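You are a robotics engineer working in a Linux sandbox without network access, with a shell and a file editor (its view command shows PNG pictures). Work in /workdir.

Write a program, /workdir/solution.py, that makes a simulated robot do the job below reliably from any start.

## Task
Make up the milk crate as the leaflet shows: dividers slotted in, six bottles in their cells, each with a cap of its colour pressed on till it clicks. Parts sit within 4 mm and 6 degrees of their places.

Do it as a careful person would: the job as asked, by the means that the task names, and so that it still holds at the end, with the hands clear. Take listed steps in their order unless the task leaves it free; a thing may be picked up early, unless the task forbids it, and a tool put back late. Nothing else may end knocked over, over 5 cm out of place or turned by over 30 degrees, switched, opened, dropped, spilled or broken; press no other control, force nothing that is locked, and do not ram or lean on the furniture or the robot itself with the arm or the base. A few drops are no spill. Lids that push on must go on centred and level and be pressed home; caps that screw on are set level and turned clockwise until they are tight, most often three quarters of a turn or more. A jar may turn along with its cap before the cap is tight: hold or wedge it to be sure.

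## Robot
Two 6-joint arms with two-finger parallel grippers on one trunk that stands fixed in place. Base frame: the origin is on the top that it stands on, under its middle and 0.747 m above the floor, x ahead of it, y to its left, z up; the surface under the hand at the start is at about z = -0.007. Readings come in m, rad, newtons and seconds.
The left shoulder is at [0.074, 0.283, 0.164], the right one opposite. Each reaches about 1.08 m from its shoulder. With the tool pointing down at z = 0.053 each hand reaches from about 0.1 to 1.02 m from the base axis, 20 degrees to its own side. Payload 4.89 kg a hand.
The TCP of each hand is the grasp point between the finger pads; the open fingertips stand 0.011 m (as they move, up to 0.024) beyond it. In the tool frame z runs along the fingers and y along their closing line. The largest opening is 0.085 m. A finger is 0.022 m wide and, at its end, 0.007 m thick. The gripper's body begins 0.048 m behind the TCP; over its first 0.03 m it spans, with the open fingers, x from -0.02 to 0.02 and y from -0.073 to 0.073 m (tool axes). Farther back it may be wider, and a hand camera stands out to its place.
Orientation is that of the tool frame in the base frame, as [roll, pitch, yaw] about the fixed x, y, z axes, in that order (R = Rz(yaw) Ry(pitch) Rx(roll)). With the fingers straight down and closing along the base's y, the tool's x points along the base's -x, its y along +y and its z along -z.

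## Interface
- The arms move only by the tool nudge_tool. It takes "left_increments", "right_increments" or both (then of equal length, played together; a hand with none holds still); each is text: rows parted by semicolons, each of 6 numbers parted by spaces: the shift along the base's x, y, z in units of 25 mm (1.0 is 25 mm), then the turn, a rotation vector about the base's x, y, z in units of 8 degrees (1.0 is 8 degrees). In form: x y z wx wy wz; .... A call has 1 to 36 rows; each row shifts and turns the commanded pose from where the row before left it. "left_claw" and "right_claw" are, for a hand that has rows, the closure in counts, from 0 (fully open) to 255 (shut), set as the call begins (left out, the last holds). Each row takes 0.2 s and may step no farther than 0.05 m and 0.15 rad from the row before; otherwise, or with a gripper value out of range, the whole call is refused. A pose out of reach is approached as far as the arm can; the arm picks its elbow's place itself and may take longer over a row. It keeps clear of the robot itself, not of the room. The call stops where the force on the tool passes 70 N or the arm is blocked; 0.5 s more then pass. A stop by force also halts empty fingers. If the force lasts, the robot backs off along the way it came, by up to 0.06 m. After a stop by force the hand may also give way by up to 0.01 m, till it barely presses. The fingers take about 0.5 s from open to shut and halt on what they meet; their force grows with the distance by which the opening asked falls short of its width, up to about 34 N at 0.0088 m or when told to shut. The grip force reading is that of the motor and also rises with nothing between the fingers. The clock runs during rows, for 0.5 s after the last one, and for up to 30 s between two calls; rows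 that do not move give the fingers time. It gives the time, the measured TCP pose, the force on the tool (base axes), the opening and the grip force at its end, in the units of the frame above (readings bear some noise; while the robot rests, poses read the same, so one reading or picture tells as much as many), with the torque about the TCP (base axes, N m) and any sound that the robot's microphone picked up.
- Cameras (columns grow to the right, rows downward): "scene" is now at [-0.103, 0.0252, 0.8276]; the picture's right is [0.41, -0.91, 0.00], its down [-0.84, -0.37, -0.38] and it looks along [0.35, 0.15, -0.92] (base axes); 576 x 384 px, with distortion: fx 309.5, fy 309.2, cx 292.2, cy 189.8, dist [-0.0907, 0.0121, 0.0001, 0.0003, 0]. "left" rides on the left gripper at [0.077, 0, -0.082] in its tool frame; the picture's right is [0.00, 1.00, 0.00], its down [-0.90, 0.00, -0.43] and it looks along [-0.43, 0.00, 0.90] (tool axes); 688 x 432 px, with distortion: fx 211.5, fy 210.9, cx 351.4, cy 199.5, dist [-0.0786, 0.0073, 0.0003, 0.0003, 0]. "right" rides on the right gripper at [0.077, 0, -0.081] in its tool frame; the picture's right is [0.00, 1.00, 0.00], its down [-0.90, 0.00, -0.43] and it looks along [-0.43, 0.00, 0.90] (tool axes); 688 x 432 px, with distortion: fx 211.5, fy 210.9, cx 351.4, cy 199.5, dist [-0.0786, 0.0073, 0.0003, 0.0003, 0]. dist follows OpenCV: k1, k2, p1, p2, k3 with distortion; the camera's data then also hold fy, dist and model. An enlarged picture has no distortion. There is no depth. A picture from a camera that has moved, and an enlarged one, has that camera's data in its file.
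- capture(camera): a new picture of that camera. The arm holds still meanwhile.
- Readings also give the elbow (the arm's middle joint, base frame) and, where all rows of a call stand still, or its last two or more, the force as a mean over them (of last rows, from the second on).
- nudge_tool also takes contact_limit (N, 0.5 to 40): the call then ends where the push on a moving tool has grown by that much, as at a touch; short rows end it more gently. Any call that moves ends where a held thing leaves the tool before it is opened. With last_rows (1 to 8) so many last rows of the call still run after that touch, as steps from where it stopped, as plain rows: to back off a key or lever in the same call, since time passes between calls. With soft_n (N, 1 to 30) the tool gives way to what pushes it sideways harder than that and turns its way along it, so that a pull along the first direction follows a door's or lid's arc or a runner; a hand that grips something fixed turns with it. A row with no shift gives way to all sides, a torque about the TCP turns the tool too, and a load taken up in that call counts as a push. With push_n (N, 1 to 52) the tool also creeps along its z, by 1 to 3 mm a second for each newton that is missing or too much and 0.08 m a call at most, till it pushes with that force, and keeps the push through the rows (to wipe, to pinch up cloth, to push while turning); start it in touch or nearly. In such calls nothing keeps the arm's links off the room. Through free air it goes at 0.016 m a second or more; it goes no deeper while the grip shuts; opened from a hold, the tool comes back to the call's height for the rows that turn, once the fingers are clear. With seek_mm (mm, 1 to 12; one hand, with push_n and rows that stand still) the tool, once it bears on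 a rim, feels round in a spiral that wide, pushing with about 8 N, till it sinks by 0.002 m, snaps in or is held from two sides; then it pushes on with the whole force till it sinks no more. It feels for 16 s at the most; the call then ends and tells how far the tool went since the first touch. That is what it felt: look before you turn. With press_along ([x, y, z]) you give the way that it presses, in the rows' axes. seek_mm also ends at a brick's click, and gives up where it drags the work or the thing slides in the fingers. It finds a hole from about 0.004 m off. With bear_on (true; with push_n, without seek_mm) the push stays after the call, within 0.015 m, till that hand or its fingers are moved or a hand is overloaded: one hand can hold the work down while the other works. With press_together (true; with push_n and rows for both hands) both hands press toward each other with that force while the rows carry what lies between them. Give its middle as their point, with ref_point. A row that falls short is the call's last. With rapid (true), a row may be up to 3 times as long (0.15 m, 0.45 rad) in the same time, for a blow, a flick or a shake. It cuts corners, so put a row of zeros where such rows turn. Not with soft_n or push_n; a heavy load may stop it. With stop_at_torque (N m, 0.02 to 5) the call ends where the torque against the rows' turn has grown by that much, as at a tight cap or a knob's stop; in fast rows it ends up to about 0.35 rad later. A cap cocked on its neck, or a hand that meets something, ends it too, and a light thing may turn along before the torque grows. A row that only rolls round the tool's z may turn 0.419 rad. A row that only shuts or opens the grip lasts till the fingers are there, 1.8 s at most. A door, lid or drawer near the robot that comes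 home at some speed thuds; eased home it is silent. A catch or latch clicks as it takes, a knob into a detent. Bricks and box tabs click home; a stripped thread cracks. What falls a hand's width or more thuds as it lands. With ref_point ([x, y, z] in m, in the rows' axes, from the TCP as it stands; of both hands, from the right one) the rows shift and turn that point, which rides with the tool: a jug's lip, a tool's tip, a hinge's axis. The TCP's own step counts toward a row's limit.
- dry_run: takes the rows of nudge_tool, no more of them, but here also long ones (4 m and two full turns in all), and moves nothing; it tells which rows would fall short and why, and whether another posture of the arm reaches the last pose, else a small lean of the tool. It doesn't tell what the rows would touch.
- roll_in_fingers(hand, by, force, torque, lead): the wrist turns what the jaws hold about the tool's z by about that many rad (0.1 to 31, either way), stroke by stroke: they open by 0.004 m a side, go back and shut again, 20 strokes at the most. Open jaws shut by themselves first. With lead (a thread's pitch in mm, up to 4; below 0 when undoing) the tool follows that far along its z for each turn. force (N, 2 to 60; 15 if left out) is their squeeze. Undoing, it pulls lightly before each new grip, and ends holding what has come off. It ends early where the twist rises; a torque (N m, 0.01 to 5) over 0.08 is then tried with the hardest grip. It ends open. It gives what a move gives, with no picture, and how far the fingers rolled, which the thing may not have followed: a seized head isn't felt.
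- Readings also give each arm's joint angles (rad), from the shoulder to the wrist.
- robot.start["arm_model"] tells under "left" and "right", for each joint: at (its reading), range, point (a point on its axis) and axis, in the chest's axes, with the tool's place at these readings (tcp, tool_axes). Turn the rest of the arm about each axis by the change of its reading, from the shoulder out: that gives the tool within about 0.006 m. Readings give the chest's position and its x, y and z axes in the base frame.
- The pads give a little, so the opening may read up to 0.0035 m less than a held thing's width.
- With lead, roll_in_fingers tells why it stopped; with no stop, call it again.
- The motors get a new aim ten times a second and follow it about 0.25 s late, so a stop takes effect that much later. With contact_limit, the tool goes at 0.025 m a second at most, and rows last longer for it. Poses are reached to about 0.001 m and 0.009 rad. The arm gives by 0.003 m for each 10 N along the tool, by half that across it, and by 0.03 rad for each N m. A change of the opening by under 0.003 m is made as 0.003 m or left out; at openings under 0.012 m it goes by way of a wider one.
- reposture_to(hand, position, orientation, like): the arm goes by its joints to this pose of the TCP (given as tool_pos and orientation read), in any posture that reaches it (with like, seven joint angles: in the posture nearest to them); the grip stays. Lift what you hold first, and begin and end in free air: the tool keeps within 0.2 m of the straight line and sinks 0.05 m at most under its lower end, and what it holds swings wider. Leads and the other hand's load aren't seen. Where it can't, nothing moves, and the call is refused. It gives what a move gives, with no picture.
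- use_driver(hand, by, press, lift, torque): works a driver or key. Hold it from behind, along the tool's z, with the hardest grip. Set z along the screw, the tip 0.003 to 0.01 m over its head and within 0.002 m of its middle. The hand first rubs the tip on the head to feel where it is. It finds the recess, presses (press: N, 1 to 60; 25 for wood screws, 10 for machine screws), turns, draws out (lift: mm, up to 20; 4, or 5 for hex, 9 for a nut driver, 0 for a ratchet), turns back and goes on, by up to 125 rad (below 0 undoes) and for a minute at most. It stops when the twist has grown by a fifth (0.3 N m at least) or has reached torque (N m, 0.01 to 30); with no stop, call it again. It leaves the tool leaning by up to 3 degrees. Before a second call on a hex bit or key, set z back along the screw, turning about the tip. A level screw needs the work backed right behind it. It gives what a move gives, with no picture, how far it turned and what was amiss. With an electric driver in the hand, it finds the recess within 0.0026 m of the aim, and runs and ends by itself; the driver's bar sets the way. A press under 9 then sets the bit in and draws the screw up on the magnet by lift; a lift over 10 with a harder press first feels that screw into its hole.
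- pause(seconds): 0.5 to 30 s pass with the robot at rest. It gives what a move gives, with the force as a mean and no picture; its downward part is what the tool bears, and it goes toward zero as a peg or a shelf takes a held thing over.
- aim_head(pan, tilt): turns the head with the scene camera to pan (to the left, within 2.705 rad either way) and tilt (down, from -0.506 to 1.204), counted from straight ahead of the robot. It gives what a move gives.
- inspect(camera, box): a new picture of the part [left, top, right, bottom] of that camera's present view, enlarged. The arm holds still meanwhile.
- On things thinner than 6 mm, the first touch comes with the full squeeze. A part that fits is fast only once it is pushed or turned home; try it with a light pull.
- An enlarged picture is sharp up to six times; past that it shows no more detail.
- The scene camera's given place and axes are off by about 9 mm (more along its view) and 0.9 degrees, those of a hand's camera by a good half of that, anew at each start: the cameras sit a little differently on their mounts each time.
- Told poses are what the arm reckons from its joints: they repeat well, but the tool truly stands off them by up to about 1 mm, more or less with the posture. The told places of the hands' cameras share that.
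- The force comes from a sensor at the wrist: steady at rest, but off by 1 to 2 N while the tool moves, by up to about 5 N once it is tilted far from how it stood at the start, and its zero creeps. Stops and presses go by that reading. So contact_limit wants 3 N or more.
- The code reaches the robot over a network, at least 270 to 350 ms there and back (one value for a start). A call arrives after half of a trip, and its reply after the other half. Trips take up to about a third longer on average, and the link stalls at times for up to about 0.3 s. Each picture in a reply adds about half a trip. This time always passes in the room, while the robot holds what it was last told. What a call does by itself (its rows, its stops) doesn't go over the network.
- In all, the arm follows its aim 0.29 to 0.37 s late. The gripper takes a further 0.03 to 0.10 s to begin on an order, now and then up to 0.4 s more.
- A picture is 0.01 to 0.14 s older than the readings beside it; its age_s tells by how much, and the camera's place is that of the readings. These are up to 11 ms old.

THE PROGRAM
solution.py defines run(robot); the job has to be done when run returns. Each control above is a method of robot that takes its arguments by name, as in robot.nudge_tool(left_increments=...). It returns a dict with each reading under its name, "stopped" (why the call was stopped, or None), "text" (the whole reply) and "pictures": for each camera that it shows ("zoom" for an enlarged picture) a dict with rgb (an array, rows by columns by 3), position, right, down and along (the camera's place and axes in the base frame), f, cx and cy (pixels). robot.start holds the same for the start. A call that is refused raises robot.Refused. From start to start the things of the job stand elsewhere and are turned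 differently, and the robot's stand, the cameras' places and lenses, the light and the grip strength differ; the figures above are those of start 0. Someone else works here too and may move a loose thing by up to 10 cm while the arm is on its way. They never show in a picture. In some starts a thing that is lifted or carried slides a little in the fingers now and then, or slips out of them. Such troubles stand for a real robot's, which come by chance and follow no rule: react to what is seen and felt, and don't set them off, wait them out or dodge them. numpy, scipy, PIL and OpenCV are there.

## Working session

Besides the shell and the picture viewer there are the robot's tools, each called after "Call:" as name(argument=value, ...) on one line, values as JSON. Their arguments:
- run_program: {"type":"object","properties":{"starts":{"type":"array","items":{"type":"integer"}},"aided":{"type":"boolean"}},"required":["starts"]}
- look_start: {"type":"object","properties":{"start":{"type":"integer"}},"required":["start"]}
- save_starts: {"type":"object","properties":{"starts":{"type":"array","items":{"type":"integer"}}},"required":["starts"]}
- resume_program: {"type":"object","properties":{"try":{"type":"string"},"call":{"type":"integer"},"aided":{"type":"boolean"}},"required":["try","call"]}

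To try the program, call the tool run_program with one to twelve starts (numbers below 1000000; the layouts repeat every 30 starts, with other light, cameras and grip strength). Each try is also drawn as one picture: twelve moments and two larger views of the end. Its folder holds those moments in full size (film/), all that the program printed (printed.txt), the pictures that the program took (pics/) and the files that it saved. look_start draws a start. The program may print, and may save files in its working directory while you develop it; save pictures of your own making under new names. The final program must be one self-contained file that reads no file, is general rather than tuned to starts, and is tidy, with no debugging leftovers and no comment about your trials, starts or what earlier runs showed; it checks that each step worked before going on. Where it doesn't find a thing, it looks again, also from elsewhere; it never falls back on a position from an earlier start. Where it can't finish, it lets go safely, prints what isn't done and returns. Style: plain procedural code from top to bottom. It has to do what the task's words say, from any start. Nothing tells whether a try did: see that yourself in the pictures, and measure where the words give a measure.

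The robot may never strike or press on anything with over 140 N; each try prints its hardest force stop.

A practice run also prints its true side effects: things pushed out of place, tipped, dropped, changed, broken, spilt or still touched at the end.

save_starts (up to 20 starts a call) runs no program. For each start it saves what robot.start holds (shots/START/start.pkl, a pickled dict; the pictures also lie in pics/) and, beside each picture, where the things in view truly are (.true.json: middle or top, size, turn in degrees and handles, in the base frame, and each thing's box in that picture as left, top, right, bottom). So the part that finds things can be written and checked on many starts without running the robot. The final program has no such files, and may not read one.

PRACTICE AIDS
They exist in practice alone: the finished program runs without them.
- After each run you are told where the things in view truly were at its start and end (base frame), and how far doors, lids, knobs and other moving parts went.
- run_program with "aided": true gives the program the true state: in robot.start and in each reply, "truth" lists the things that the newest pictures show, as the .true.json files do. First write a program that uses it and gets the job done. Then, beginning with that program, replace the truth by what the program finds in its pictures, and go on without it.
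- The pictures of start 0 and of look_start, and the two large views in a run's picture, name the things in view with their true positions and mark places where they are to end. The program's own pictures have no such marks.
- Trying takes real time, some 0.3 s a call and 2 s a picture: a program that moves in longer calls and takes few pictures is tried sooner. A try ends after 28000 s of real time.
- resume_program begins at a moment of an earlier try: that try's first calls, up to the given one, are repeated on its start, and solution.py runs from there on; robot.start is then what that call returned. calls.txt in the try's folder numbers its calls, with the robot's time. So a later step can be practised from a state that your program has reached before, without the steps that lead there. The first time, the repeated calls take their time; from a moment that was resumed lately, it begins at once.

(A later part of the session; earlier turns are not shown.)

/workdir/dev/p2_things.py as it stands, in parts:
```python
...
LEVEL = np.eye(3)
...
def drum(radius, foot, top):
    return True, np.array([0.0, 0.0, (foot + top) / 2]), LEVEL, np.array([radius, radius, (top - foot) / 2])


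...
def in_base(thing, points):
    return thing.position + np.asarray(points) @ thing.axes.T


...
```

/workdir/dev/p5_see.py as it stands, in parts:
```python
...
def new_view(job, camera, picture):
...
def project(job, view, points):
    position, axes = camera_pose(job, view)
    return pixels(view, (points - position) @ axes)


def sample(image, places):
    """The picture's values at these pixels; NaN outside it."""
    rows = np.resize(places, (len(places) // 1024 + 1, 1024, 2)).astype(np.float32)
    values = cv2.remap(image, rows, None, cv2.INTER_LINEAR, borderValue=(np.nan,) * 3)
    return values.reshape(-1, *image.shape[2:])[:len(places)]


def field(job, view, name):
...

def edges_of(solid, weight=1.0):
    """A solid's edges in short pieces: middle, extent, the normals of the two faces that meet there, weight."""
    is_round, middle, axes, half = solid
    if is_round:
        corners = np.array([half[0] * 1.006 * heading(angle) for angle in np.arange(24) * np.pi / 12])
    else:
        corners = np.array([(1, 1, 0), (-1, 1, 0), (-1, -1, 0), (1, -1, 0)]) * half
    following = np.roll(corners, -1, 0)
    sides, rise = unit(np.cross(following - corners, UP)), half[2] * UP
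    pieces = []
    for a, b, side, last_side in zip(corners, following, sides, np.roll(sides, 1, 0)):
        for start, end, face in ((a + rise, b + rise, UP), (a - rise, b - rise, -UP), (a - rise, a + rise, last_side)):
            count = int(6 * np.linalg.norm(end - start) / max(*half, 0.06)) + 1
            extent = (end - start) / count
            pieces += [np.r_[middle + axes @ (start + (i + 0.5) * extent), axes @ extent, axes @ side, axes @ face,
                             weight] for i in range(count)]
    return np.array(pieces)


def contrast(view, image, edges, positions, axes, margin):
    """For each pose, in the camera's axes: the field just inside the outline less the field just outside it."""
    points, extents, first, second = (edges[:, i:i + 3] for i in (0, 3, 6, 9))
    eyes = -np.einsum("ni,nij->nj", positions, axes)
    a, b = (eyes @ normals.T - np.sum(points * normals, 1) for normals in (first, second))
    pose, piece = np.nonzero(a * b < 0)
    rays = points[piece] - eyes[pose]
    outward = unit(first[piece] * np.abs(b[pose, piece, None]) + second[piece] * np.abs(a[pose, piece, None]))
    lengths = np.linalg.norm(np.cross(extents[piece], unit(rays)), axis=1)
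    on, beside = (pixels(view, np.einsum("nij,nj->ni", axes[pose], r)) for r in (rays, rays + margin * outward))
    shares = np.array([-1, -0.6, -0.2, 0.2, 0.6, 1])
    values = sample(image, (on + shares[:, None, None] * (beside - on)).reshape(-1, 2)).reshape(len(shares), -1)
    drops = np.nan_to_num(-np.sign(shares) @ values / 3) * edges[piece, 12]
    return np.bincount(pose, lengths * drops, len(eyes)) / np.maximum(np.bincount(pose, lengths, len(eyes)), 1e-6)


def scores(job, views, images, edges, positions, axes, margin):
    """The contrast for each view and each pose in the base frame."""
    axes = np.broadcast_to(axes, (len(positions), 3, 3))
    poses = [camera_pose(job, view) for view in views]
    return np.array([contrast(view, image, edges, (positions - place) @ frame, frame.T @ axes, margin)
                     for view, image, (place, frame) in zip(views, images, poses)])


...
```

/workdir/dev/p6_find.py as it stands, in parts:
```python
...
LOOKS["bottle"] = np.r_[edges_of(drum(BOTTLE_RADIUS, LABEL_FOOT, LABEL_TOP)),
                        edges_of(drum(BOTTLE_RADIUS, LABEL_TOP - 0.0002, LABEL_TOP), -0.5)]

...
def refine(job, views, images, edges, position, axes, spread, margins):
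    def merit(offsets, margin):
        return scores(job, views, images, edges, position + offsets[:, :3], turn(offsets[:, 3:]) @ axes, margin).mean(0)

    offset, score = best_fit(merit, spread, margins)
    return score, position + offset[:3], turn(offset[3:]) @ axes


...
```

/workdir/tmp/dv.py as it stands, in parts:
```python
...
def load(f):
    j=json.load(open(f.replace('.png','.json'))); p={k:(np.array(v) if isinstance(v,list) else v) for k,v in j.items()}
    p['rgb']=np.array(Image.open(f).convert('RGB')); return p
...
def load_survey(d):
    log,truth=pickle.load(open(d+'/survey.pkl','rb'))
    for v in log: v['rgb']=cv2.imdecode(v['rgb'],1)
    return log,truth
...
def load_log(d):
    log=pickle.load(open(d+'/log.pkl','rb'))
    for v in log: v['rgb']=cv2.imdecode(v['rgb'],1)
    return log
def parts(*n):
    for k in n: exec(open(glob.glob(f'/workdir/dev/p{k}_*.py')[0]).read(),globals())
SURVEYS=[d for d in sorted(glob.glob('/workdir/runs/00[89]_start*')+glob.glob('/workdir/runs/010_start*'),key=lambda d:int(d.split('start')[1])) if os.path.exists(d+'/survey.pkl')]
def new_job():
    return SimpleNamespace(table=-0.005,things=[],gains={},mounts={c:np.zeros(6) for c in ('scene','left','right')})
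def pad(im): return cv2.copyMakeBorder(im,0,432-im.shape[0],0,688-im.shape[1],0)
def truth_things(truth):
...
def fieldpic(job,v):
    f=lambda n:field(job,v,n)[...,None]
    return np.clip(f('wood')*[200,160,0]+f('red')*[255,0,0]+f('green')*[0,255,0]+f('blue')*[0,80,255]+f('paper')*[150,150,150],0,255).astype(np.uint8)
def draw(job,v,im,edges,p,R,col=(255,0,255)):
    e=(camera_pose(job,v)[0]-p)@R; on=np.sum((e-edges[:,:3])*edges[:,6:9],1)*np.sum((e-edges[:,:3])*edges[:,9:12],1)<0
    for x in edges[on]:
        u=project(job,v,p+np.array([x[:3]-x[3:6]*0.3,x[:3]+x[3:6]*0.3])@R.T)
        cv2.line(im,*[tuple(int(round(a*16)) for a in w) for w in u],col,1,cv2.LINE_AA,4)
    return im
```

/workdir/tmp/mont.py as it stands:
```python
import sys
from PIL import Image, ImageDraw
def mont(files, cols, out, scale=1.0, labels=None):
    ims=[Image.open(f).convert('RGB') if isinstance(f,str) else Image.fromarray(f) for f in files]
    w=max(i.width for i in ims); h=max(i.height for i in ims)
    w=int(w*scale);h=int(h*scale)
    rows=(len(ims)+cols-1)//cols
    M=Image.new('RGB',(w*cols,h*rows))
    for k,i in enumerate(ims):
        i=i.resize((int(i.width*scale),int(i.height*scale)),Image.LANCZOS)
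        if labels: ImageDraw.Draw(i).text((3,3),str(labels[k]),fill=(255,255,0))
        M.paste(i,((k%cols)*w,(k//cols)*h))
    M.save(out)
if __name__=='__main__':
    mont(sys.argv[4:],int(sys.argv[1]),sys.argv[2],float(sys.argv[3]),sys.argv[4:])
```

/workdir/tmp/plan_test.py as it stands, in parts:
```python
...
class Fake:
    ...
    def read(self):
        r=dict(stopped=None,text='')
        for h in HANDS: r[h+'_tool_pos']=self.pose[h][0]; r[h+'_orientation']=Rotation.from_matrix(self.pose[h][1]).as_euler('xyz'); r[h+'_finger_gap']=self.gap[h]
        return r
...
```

```bash
cd /workdir && cat dev/x4.py; ls runs | tr '\n' ' '; df -h . | tail -1
```

```text
import pickle,time
def proj(pic,P):
    d=np.array(P)-pic['position']; x=d@pic['right']/(d@pic['along']); y=d@pic['down']/(d@pic['along'])
    k=pic.get('dist',np.zeros(5)); r2=x*x+y*y; g=1+k[0]*r2+k[1]*r2*r2
    return np.stack([pic['f']*x*g+pic['cx'],pic.get('fy',pic['f'])*y*g+pic['cy']],-1)
def run(robot):
    job=SimpleNamespace(robot=robot,reading=robot.start,heard='',table=-0.005,things=[],load={h:NO_LOAD for h in HANDS})
    job.aim={h:tool_pose(job,h) for h in HANDS}
    truth={}; log=[]
    def note(r):
        for t in r.get('truth',[]): truth[(t['name'],round(t['centre'][0],2),round(t['centre'][1],2))]=t
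        job.things=[]
        for t in truth.values():
            k=[k for k in ('cap','bottle','crate','rack','long divider','short divider') if k in t['name']]
            if k: job.things.append(new_thing(k[0],[*t['centre'][:2],t['foot_top_z'][0]-(0.07 if t['tilt']>45 else 0)],turn(np.radians(t['yaw'])*UP)))
    def shot(h,tag,pts=None):
        r=robot.capture(camera=h); p=r['pictures'][h]; note(r)
        if pts is not None:
            u=proj(p,pts); b=np.r_[np.maximum(u.min(0)-12,0),np.minimum(u.max(0)+12,[688,432])]
            p=robot.inspect(camera=h,box=[int(v) for v in b])['pictures']['zoom']
        log.append(dict(p,camera=h,tag=tag,tool={g:tool_pose(job,g) for g in HANDS},joints={g:joints_of(job,g) for g in HANDS},gap={g:finger_gap(job,g) for g in HANDS}))
    note(robot.start)
    for h in HANDS:
        p=job.aim[h][0].copy(); p[2]=0.38; glide(job,h,p,step=0.045)
        q=joints_of(job,h); g=np.array([q[0],-0.2,1.63,1.43-0.25,np.pi/2,0.0])
        follow(job,h,np.array([q,g]))
    job.reading=robot.aim_head(pan=0.0,tilt=1.2)
    shot('scene','A')
    for h in HANDS: shot(h,'A')
    for h in ('right','left'):
        m=MIRROR[h]; s=m[1]
        for tag,xy,yaw,tl in (('out',(0.25,-0.66),np.pi/2,0.45),('in',(0.14,-0.10),-np.pi/2,0.3),('mid',(0.46,-0.12),np.pi,0.4)):
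            poses=[((np.array([*xy,0.38])*(1-k)+k*np.array([0.45,-0.3,0.38]))*m,tool_axes(yaw*s,tl)) for k in (0,0.25,0.5,0.75)]
            ok=travel(job,h,poses); print(h,tag,ok,job.aim[h][0].round(3),job.reading['t'])
            if ok: shot(h,tag)
        crate=[t for t in job.things if t.kind=='crate'][0]
        pts=in_base(crate,[[a*0.102,b*0.07,z] for a in(-1,1) for b in(-1,1) for z in (0,0.066)])
        c=crate.position+0.066*UP; q1=inverse(h,c,tool_axes(np.pi))[0]
        for dy,tilt,dist in ((-1.6,0,0.25),(0,0.45,0.3),(1.6,0,0.25),(2.7,0.0,0.3)):
            poses=[]
            for extra in (0,0.04,0.08,0.12):
                R=tool_axes(np.pi+s*(q1+dy),tilt)
                poses.append((c-R@(np.array([0.077,0,-0.082])+(dist+extra)*np.array([-0.2,0,0.98])),R))
            ok=travel(job,h,poses); print(h,'cal',ok,job.aim[h][0].round(3),job.reading['t'])
            if ok: shot(h,'cal',pts)
        if h=='right':
            d=[t for t in job.things if t.kind=='long divider'][0]; sh=[t for t in job.things if t.kind=='short divider']
            c=np.mean([t.position for t in sh+[d]],0)+0.074*UP
            R=tool_axes(yaw_of(d.axes))
            ok=travel(job,h,[(c-R@(np.array([0.077,0,-0.082])+dist*np.array([-0.1,0,0.98])),R) for dist in (0.22,0.26,0.3)])
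            if ok: shot(h,'rack',c+np.array([[a*0.1,b*0.1,0] for a in(-1,1) for b in(-1,1)]))
    for v in log: v['rgb']=cv2.imencode('.png',v['rgb'])[1]
    pickle.dump((log,list(truth.values())),open('survey.pkl','wb'))
    print('\n'*3000)
003_start0 004_start0 005_start0 006_start3 007_start2 007_start4 008_start0 008_start1 008_start10 008_start11 008_start2 008_start3 008_start4 008_start5 008_start6 008_start7 008_start8 008_start9 009_start12 009_start13 009_start14 009_start15 009_start16 009_start17 009_start19 009_start20 009_start21 009_start22 009_start23 009_start24 010_start25 010_start26 010_start27 010_start29 010_start31 010_start34 010_start36 010_start42 010_start45 010_start58 011_start3 011_start5 011_start7 011_start8 011_start9 012_start0 012_start10 012_start11 012_start14 012_start16 012_start3 012_start5 012_start7 012_start8 012_start9 013_start2 013_start21 013_start58 013_start7 013_start8 014_start0 014_start10 014_start11 014_start16 014_start3 014_start5 014_start7 014_start8 015_start3 016_start3 017_start3 018_start3 019_start7 020_start3 021_start122 021_start129 021_start133 021_start134 021_start137 021_start139 021_start140 021_start141 021_start142 021_start143 021_start144 021_start145 /dev/vda        252G  5.0G   77G   7% /
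```

View /workdir/start0/pics/000_scene.png

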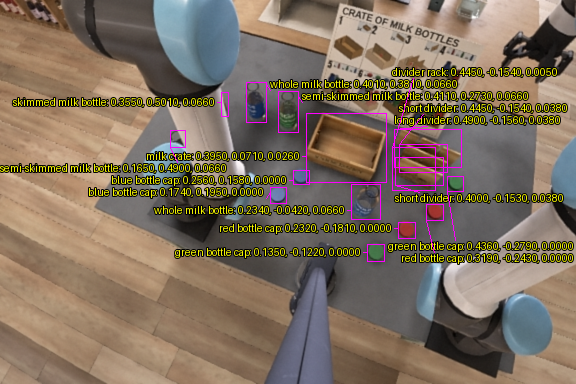

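```bash
cd /workdir && cat > tmp/a.py <<'E'
exec(open('tmp/dv.py').read())
parts(0,1,2,5,6)
ims=[];lab=[]
for d in SURVEYS[:28]:
    log,truth=load_survey(d)
    c=[t for t in truth if 'crate' in t['name']][0]
    L=[t for t in truth if 'leaflet' in t['name']]
    r=[t for t in truth if 'rack' in t['name']]
    print(d[-7:],'crate',c['centre'],c['yaw'],'| rack',[(t['centre'][:2],t['yaw']) for t in r][:1],'| L',[(t['centre'],t['yaw']) for t in L][:2])
    if d==SURVEYS[0]:
        for t in truth:
            if 'cap' not in t['name']: print({k:v for k,v in t.items() if k not in('box',)})
E
python tmp/a.py
```

```text
_start0 crate [0.395, 0.071, 0.026] -86.0 | rack [([0.445, -0.154], -92.0)] | L []
{'name': 'milk crate', 'centre': [0.395, 0.071, 0.026], 'size': [0.204, 0.14, 0.066], 'yaw': -86.0, 'tilt': 0, 'foot_top_z': [-0.007, 0.059]}
{'name': 'long divider', 'centre': [0.49, -0.156, 0.038], 'size': [0.186, 0.004, 0.074], 'yaw': -92.0, 'tilt': 0, 'foot_top_z': [0.001, 0.075]}
{'name': 'short divider', 'centre': [0.4, -0.153, 0.038], 'size': [0.122, 0.004, 0.074], 'yaw': -92.0, 'tilt': 0, 'foot_top_z': [0.001, 0.075]}
{'name': 'short divider', 'centre': [0.445, -0.154, 0.038], 'size': [0.122, 0.004, 0.074], 'yaw': -92.0, 'tilt': 0, 'foot_top_z': [0.001, 0.075]}
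{'name': 'whole milk bottle', 'centre': [0.401, 0.381, 0.066], 'size': [0.056, 0.056, 0.146], 'yaw': -32.0, 'tilt': 0, 'foot_top_z': [-0.007, 0.139]}
{'name': 'whole milk bottle', 'centre': [0.234, -0.042, 0.066], 'size': [0.056, 0.056, 0.146], 'yaw': -14.0, 'tilt': 0, 'foot_top_z': [-0.007, 0.139]}
{'name': 'semi-skimmed milk bottle', 'centre': [0.411, 0.273, 0.066], 'size': [0.056, 0.056, 0.146], 'yaw': -160.0, 'tilt': 0, 'foot_top_z': [-0.007, 0.139]}
{'name': 'semi-skimmed milk bottle', 'centre': [0.165, 0.49, 0.066], 'size': [0.056, 0.056, 0.146], 'yaw': 68.0, 'tilt': 0, 'foot_top_z': [-0.007, 0.139]}
{'name': 'skimmed milk bottle', 'centre': [0.355, 0.501, 0.066], 'size': [0.056, 0.056, 0.146], 'yaw': 163.0, 'tilt': 0, 'foot_top_z': [-0.007, 0.139]}
{'name': 'divider rack', 'centre': [0.445, -0.154, 0.005], 'size': [0.12, 0.12, 0.024], 'yaw': -92.0, 'tilt': 0, 'foot_top_z': [-0.007, 0.017]}
{'name': 'skimmed milk bottle', 'centre': [0.228, 0.405, 0.066], 'size': [0.056, 0.056, 0.146], 'yaw': 131.0, 'tilt': 0, 'foot_top_z': [-0.007, 0.139]}
_start1 crate [0.299, -0.011, 0.027] -72.0 | rack [] | L []
_start2 crate [0.256, -0.138, 0.029] -52.0 | rack [([0.484, -0.302], -94.0)] | L [([0.607, 0.453, 0.129], 125.0)]
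_start3 crate [0.248, 0.038, 0.025] 93.0 | rack [] | L []
_start4 crate [0.263, 0.161, 0.026] -174.0 | rack [] | L []
_start5 crate [0.325, -0.039, 0.033] -83.0 | rack [] | L []
_start6 crate [0.239, -0.082, 0.024] -23.0 | rack [([0.438, -0.303], -79.0)] | L []
_start7 crate [0.246, -0.028, 0.031] -170.0 | rack [] | L [([0.612, -0.1, 0.131], -88.0)]
_start8 crate [0.327, -0.049, 0.024] -66.0 | rack [] | L []
_start9 crate [0.188, -0.066, 0.025] -77.0 | rack [] | L []
start10 crate [0.367, 0.088, 0.027] 39.0 | rack [] | L [([0.609, 0.061, 0.126], -97.0)]
start11 crate [0.319, -0.023, 0.025] -69.0 | rack [] | L [([0.614, 0.013, 0.125], -85.0)]
start12 crate [0.305, -0.029, 0.03] -88.0 | rack [([0.433, -0.298], -87.0)] | L []
start13 crate [0.368, -0.003, 0.031] 28.0 | rack [([0.461, -0.213], -72.0)] | L [([0.627, 0.034, 0.131], -76.0)]
start14 crate [0.327, 0.053, 0.023] -100.0 | rack [] | L []
start15 crate [0.328, 0.096, 0.026] -48.0 | rack [] | L []
start16 crate [0.324, -0.145, 0.028] -173.0 | rack [] | L []
start17 crate [0.322, 0.034, 0.033] -93.0 | rack [] | L []
start19 crate [0.285, -0.018, 0.024] -99.0 | rack [] | L []
start20 crate [0.297, 0.033, 0.026] -2.0 | rack [] | L []
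start21 crate [0.29, 0.092, 0.032] -81.0 | rack [] | L [([0.573, 0.065, 0.132], -77.0), ([0.822, 0.403, 0.132], 101.0)]
start22 crate [0.396, 0.17, 0.027] -177.0 | rack [([0.382, -0.151], -106.0)] | L [([0.615, 0.075, 0.127], -89.0)]
start23 crate [0.394, -0.035, 0.031] 97.0 | rack [] | L []
start24 crate [0.385, 0.083, 0.027] -94.0 | rack [] | L []
start25 crate [0.236, -0.101, 0.031] -62.0 | rack [] | L []
start26 crate [0.275, -0.046, 0.028] -95.0 | rack [] | L []
start27 crate [0.317, -0.027, 0.024] -87.0 | rack [] | L [([0.629, -0.09, 0.124], -88.0)]
start29 crate [0.345, -0.146, 0.025] -178.0 | rack [([0.392, -0.396], -87.0)] | L [([0.566, -0.148, 0.125], -88.0)]
```

```bash
cd /workdir && cat > tmp/a.py <<'E'
exec(open('tmp/dv.py').read())
parts(0,1,2,5,6)
log=load_log('runs/014_start3')
B=[i for i,v in enumerate(log) if v.get('kind')=='bottle']
ims=[];lab=[]
for i in B[27:36]:
    v=log[i]; ims.append(pad(v['rgb']) if v['rgb'].shape[0]<=432 and v['rgb'].shape[1]<=688 else pad(cv2.resize(v['rgb'],None,fx=(s:=min(431/v['rgb'].shape[0],687/v['rgb'].shape[1])),fy=s,interpolation=cv2.INTER_AREA))); lab.append(v['tag']+str(v['rgb'].shape))
mont(ims,3,'tmp/m1.png',0.85,lab)
E
python tmp/a.py
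```

```text
(no output)
```

View /workdir/tmp/m1.png

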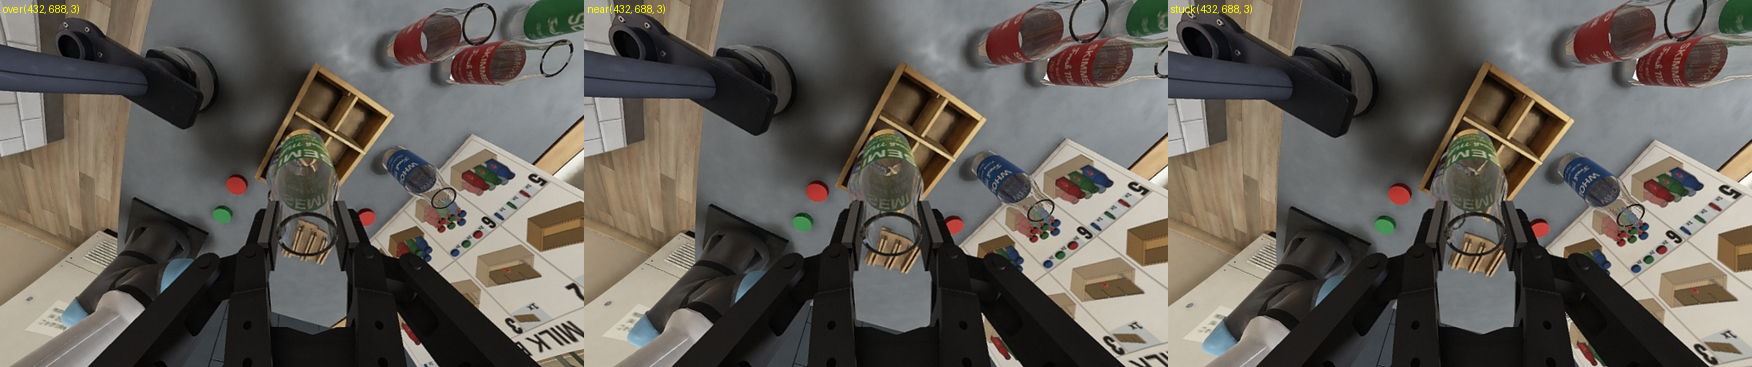

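```bash
cd /workdir && cat >> tmp/dv.py <<'E'
def fitpad(im):
    s=min(431.9/im.shape[0],687.9/im.shape[1])
    return pad(im if im.shape[:2]==(432,688) else cv2.resize(im,(int(im.shape[1]*s),int(im.shape[0]*s)),interpolation=cv2.INTER_AREA))
def mounts_for(d):
    n=d.split('start')[1]; f=[s for s in SURVEYS if s.endswith('start'+n)]
    return pickle.load(open(f[0]+'/mounts.pkl','rb')) if f else None
E
cat > tmp/a.py <<'E'
exec(open('tmp/dv.py').read())
parts(0,1,2,5,6)
ims=[];lab=[]
for d in ('runs/014_start5','runs/014_start10'):
  log=load_log(d)
  for kind in ('bottle','cap'):
    for tag in ('hover','over','near'):
        B=[v for v in log if v.get('kind')==kind and v['tag']==tag and 'dist' not in v]
        v=B[min(3,len(B)-1)]; ims.append(fitpad(v['rgb'])); lab.append(kind+' '+v['tag']+str(v['rgb'].shape)+' f%.0f'%v['f'])
mont(ims,3,'tmp/m1.png',0.85,lab)
E
python tmp/a.py
```

```text
(no output)
```

View /workdir/tmp/m1.png

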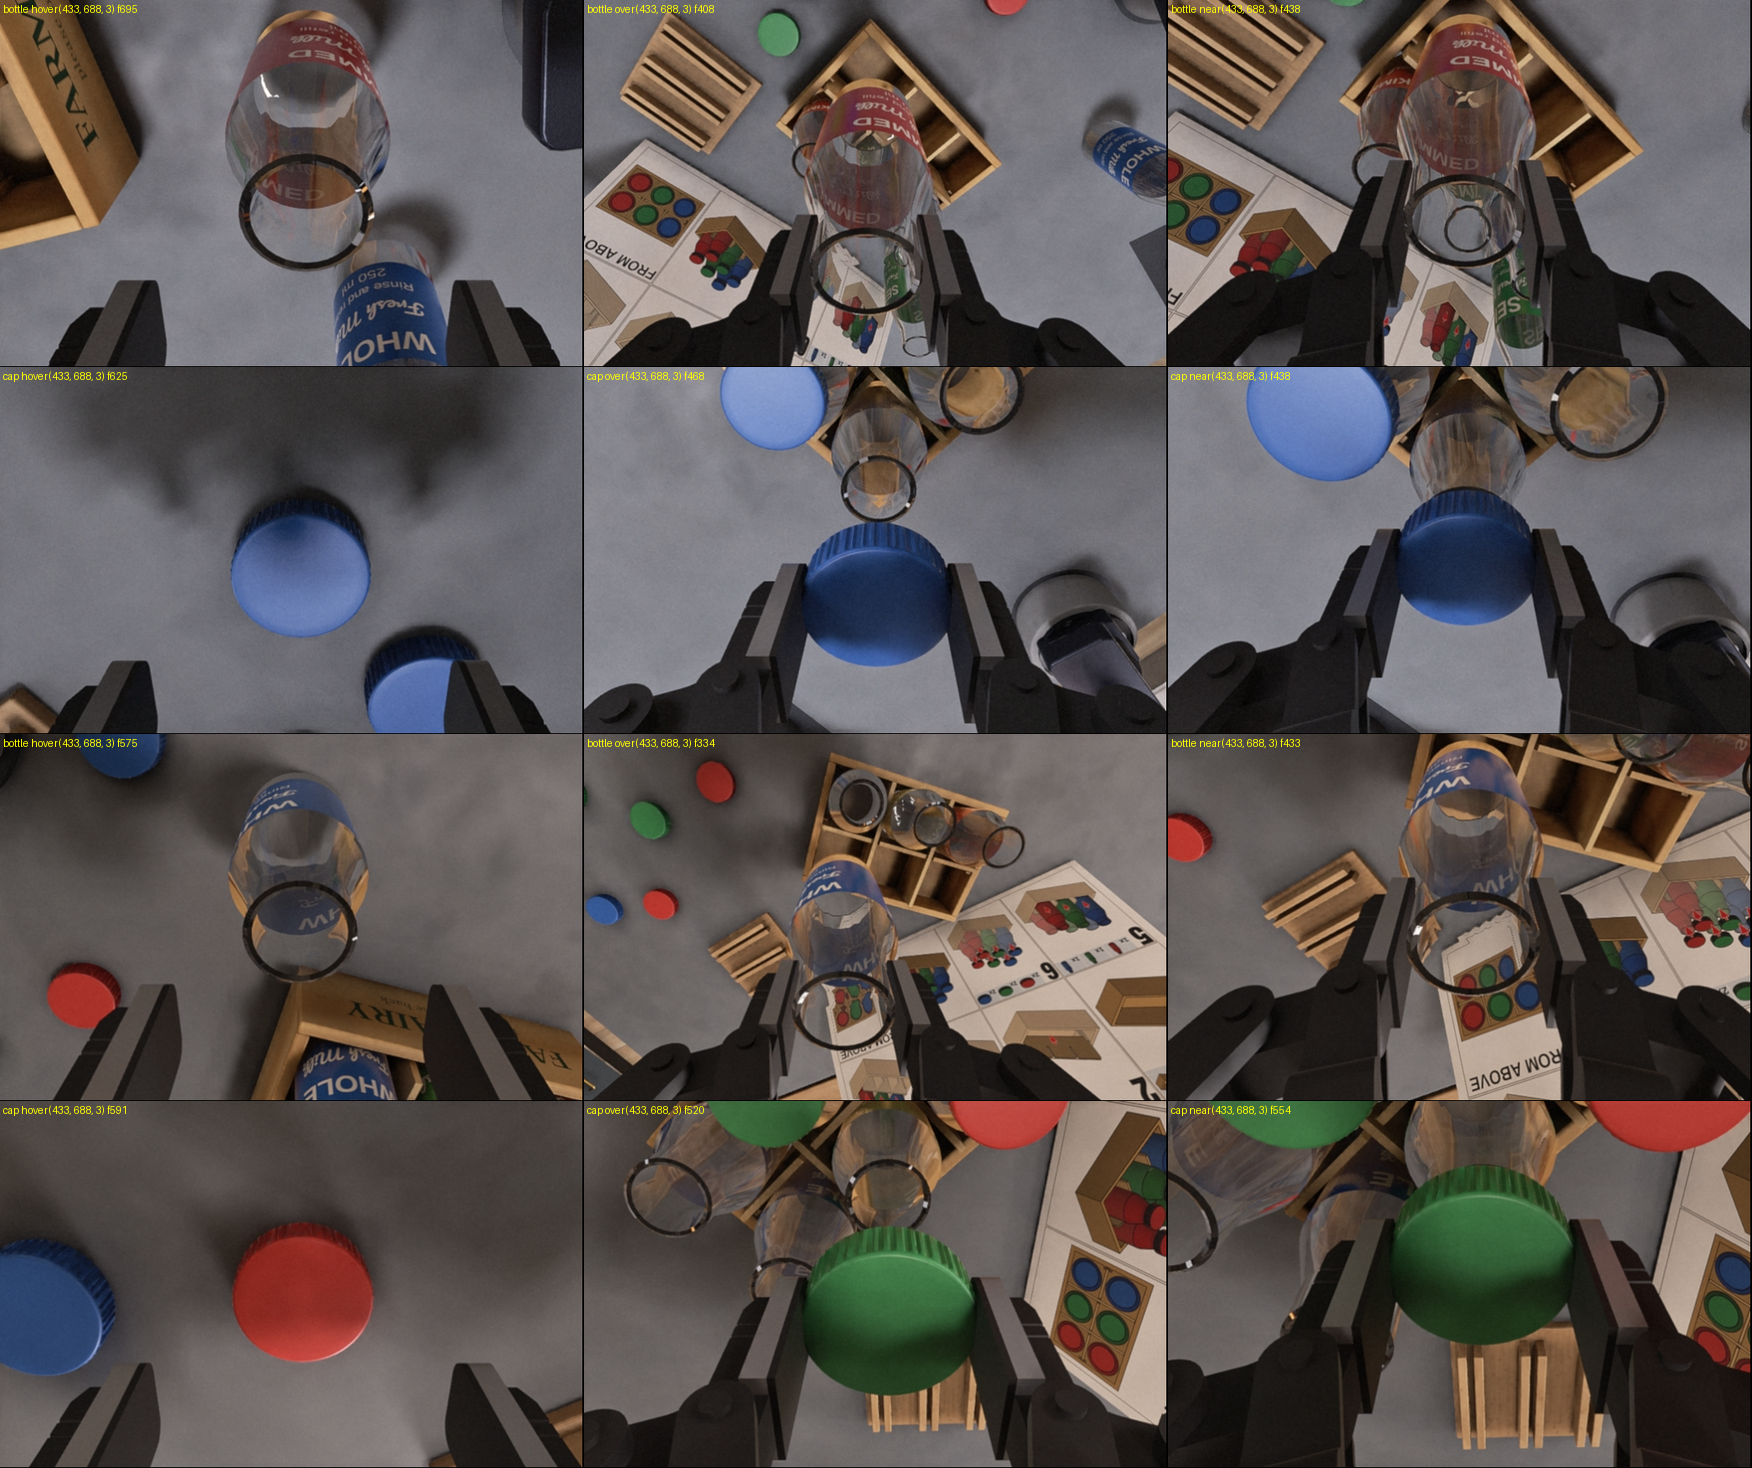

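```bash
cd /workdir && cat > tmp/a.py <<'E'
exec(open('tmp/dv.py').read())
parts(0,1,2,5,6)
ims=[];lab=[]
for d in SURVEYS:
    if int(d.split('start')[1]) not in (1,4,6,12,15,31): continue
    log,truth=load_survey(d); job=new_job(); job.mounts=mounts_for(d); T=truth_things(truth)
    t=[t for t in T if t.kind=='bottle' and t.tilt>45][-1 if '31' in d else 0]
    C=[]
    for v in log:
        if 'dist' not in v: continue
        w=new_view(job,v['camera'],v); u=project(job,w,t.centre)
        if 30<u[0]<v['rgb'].shape[1]-30 and 30<u[1]<v['rgb'].shape[0]-30:
            im=cv2.resize(cv2.getRectSubPix(v['rgb'],(120,120),tuple(map(float,u))),None,fx=2.5,fy=2.5,interpolation=cv2.INTER_CUBIC)
            m=(project(job,w,in_base(t,[0,0,.146]))-u)*2.5+150
            cv2.circle(im,tuple(int(x) for x in m),2,(255,0,255),-1); C.append((im,d[-3:]+v['tag']+v['camera']))
    C=(C+[(np.zeros((300,300,3),np.uint8),'')]*6)[:6]
    ims+=[c[0] for c in C]; lab+=[c[1] for c in C]
mont(ims,6,'tmp/m1.png',1,lab)
E
python tmp/a.py
```

```text
(no output)
```

View /workdir/tmp/m1.png

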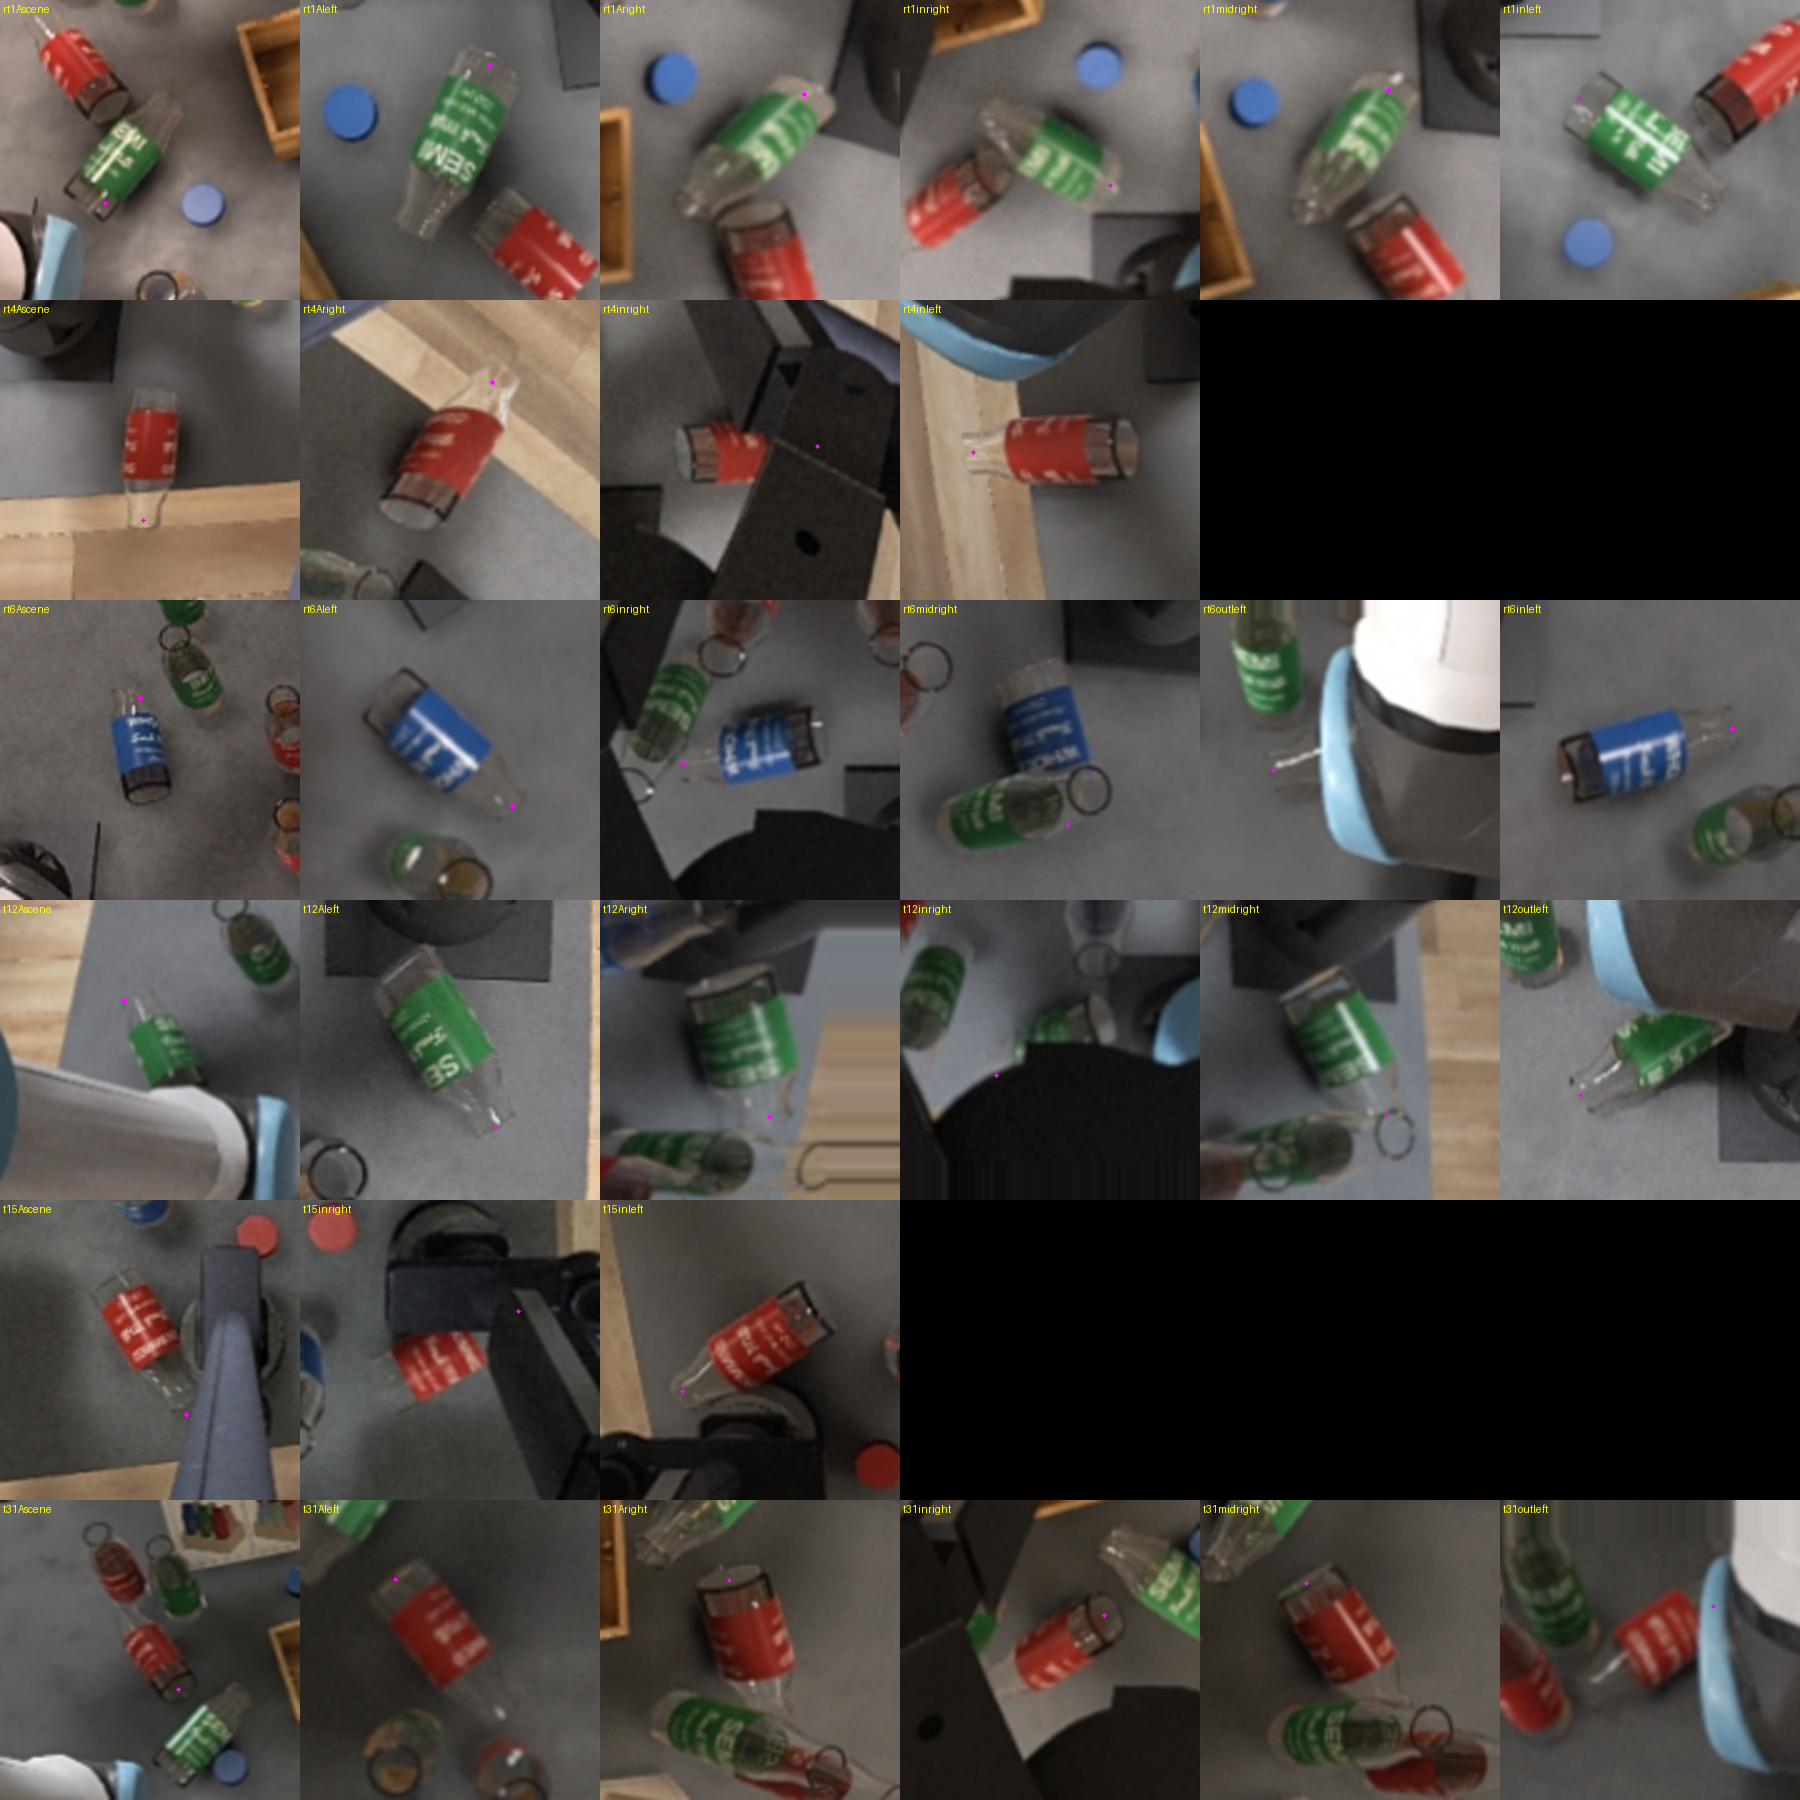

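```bash
cd /workdir && python - <<'E'
import re
s=open('dev/p5_see.py').read()
s=s.replace('''def edges_of(solid, weight=1.0):
    """A solid's edges in short pieces: middle, extent, the normals of the two faces that meet there, weight."""''','''def edges_of(solid, profile=STEP):
    """A solid's edges in short pieces: middle, extent, the normals of the two faces that meet there, profile."""''')
s=s.replace("                             weight] for i","                             profile] for i")
s=s.replace('''    shares = np.array([-1, -0.6, -0.2, 0.2, 0.6, 1])
    values = sample(image, (on + shares[:, None, None] * (beside - on)).reshape(-1, 2)).reshape(len(shares), -1)
    drops = np.nan_to_num(-np.sign(shares) @ values / 3) * edges[piece, 12]
''','''    values = sample(image, (on[:, None] + ACROSS[:, None] * (beside - on)[:, None]).reshape(-1, 2))
    drops = np.nan_to_num(np.sum(values.reshape(-1, len(ACROSS)) * edges[piece, 12:], 1))
''')
s=s.replace('''degrees
''','''degrees
ACROSS = np.linspace(-1, 1, 6)  # where the field is read, from inside the outline to outside it
STEP = np.array([1, 1, 1, -1, -1, -1]) / 3
LINE = np.array([-1, 1, 3, 3, 1, -1]) / 6
''',1)
open('dev/p5_see.py','w').write(s)
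E
cat > tmp/a.py <<'E'
exec(open('tmp/dv.py').read())
parts(0,1,2,5,6)
for d in sorted(glob.glob('runs/014_start*'))[:5]:
    log=load_log(d); job=new_job(); job.mounts=mounts_for(d)
    for v in log[:3]: new_view(job,v['camera'],v)
    job.table=[t for t in truth_things(log[0]['truth']) if t.kind=='crate'][0].position[2]
    for v in log:
        if v['tag']=='hover' and v.get('kind')=='bottle' and 'dist' not in v:
            w=new_view(job,v['camera'],v); t=min([t for t in truth_things(v['truth']) if t.kind=='bottle'],key=lambda t:np.linalg.norm(t.position-v['at']))
            G=[field(job,w,'glass')]
            res=[(refine(job,[w],G,edges_of(drum(r,.1459,.146),LINE),t.position,LEVEL,[.003,.003,0,0,0,0],(0.008,0.002)),r) for r in np.arange(.016,.0185,.00025)]
            (s,p,R),r=max(res,key=lambda x:x[0][0])
            I=[field(job,w,t.colour)]
            best=max((scores(job,[w],I,np.r_[edges_of(drum(rr,a,b)),edges_of(drum(rr,b-.0002,b),-0.5*STEP)],p[None],LEVEL,0.001)[0,0],a,b,rr) for a in np.arange(.016,.032,.002) for b in np.arange(.08,.1,.002) for rr in (.0275,.028,.0285))
            print(d[-7:],v['camera'],t.colour,'%.2f'%s,r.round(5),((p-t.position)*1000).round(1),np.array(best))
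E
python tmp/a.py
```

```text
Traceback (most recent call last):
  File "/workdir/tmp/a.py", line 2, in <module>
    parts(0,1,2,5,6)
    ~~~~~^^^^^^^^^^^
  File "<string>", line 30, in parts
  File "<string>", line 8, in <module>
ValueError: all the input array dimensions except for the concatenation axis must match exactly, but along dimension 1, the array at index 0 has size 18 and the array at index 1 has size 13
```

```bash
cd /workdir && sed -i 's/LABEL_TOP), -0.5)\]/LABEL_TOP), -0.5 * STEP)]/' dev/p6_find.py && time python tmp/a.py
```

```text
_start0 left green 0.98 0.01625 [-1.4 -0.4  0. ] [0.     0.03   0.1    0.0285]
_start0 right red 0.62 0.01625 [ 0.9 -0.6  0. ] [0.1766 0.03   0.098  0.0275]
_start0 right blue 0.79 0.01625 [ 0.7 -1.9  0. ] [0.0726 0.03   0.08   0.0275]
_start0 right green 0.78 0.01625 [ 1.5 -0.8  0. ] [0.0814 0.03   0.098  0.0275]
_start0 left blue 0.87 0.01625 [ 0.6 -2.2  0. ] [0.1    0.03   0.098  0.0275]
_start0 left red 0.84 0.01625 [ 2.1 -1.6  0. ] [0.1832 0.03   0.1    0.0275]
start10 right blue 0.83 0.0165 [0.7 0.1 0. ] [0.1426 0.028  0.098  0.028 ]
start10 right green 0.87 0.0165 [-0.1  0.1  0. ] [0.0936 0.028  0.094  0.0275]
start10 left red 0.98 0.01625 [-0.6  0.4  0. ] [0.1998 0.028  0.098  0.0275]
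start10 left blue 0.79 0.01625 [-1.3  0.7  0. ] [0.1598 0.03   0.098  0.0275]
start10 left red 0.96 0.01625 [-1.1  0.3  0. ] [0.1793 0.028  0.098  0.0275]
start10 left green 0.96 0.01625 [-0.5  0.3  0. ] [0.0844 0.03   0.08   0.0275]
start11 right green 0.83 0.01625 [-0.6 -0.9  0. ] [0.1169 0.03   0.094  0.0275]
start11 right red 0.82 0.01625 [-1.3 -0.8  0. ] [0.1114 0.03   0.094  0.0275]
start11 right red 0.80 0.01625 [-0.7 -0.6  0. ] [0.1949 0.028  0.094  0.0275]
start11 right blue 0.82 0.0165 [-0.5  0.4  0. ] [0.1692 0.03   0.098  0.0275]
start11 right green 0.77 0.01625 [-0.9  0.8  0. ] [0.1265 0.03   0.098  0.0275]
start11 left blue 0.92 0.01625 [-1.3 -0.3  0. ] [0.1403 0.03   0.098  0.0275]
start16 left blue 0.72 0.01625 [1.6 0.1 0. ] [0.1965 0.03   0.1    0.0275]
start16 left red 0.65 0.01625 [ 0.8 -1.5  0. ] [0.2293 0.03   0.098  0.0275]
start16 left green 0.80 0.01625 [ 1.1 -1.3  0. ] [0.098  0.03   0.098  0.0275]
start16 left blue 0.78 0.01625 [-0.8 -1.4  0. ] [0.1599 0.03   0.096  0.0275]
start16 left green 0.87 0.01625 [-0.6 -1.   0. ] [0.0897 0.03   0.096  0.0275]
start16 left red 0.95 0.01625 [-1.4 -0.9  0. ] [0.2213 0.028  0.098  0.0275]
_start3 left blue 1.05 0.0165 [-0.4  0.3  0. ] [0.1402 0.028  0.094  0.0275]
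_start3 left green 0.97 0.01625 [-0.2 -0.1  0. ] [0.1405 0.028  0.096  0.0275]
real	0m39.454s
user	0m39.185s
sys	0m0.303s
```

```bash
cd /workdir && cat > tmp/a.py <<'E'
exec(open('tmp/dv.py').read())
parts(0,1,2,5,6)
ims=[]
for d in sorted(glob.glob('runs/014_start*'))[:4]:
    log=load_log(d); job=new_job(); job.mounts=mounts_for(d)
    for v in log[:3]: new_view(job,v['camera'],v)
    print(job.gains)
    job.table=[t for t in truth_things(log[0]['truth']) if t.kind=='crate'][0].position[2]
    for v in [v for v in log if v['tag']=='hover' and v.get('kind')=='bottle' and 'dist' not in v][:3]:
            w=new_view(job,v['camera'],v); t=min([t for t in truth_things(v['truth']) if t.kind=='bottle'],key=lambda t:np.linalg.norm(t.position-v['at']))
            ims.append(draw(job,w,v['rgb'].copy(),np.r_[edges_of(drum(.028,.026,.096)),edges_of(drum(.028,.0959,.096))],t.position,LEVEL)[:432,170:520])
            ims.append(fieldpic(job,w)[:432,170:520])
mont(ims,6,'tmp/m1.png',0.85)
E
python tmp/a.py
```

```text
{'scene': array([0.9752, 1.0107, 1.0163], dtype=float32), 'left': array([0.9902, 1.0083, 1.002 ], dtype=float32), 'right': array([0.9772, 1.0095, 1.016 ], dtype=float32)}
{'scene': array([0.9991, 1.0079, 0.9928], dtype=float32), 'left': array([0.9497, 1.0147, 1.0397], dtype=float32), 'right': array([0.9713, 1.0118, 1.0198], dtype=float32)}
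{'scene': array([1.0028, 0.9959, 1.0022], dtype=float32), 'left': array([0.9892, 0.9929, 1.0188], dtype=float32), 'right': array([0.9923, 0.9982, 1.0108], dtype=float32)}
{'scene': array([1.0021, 0.9969, 1.0029], dtype=float32), 'left': array([1.0079, 0.9947, 0.9986], dtype=float32), 'right': array([0.9908, 0.9963, 1.013 ], dtype=float32)}
```

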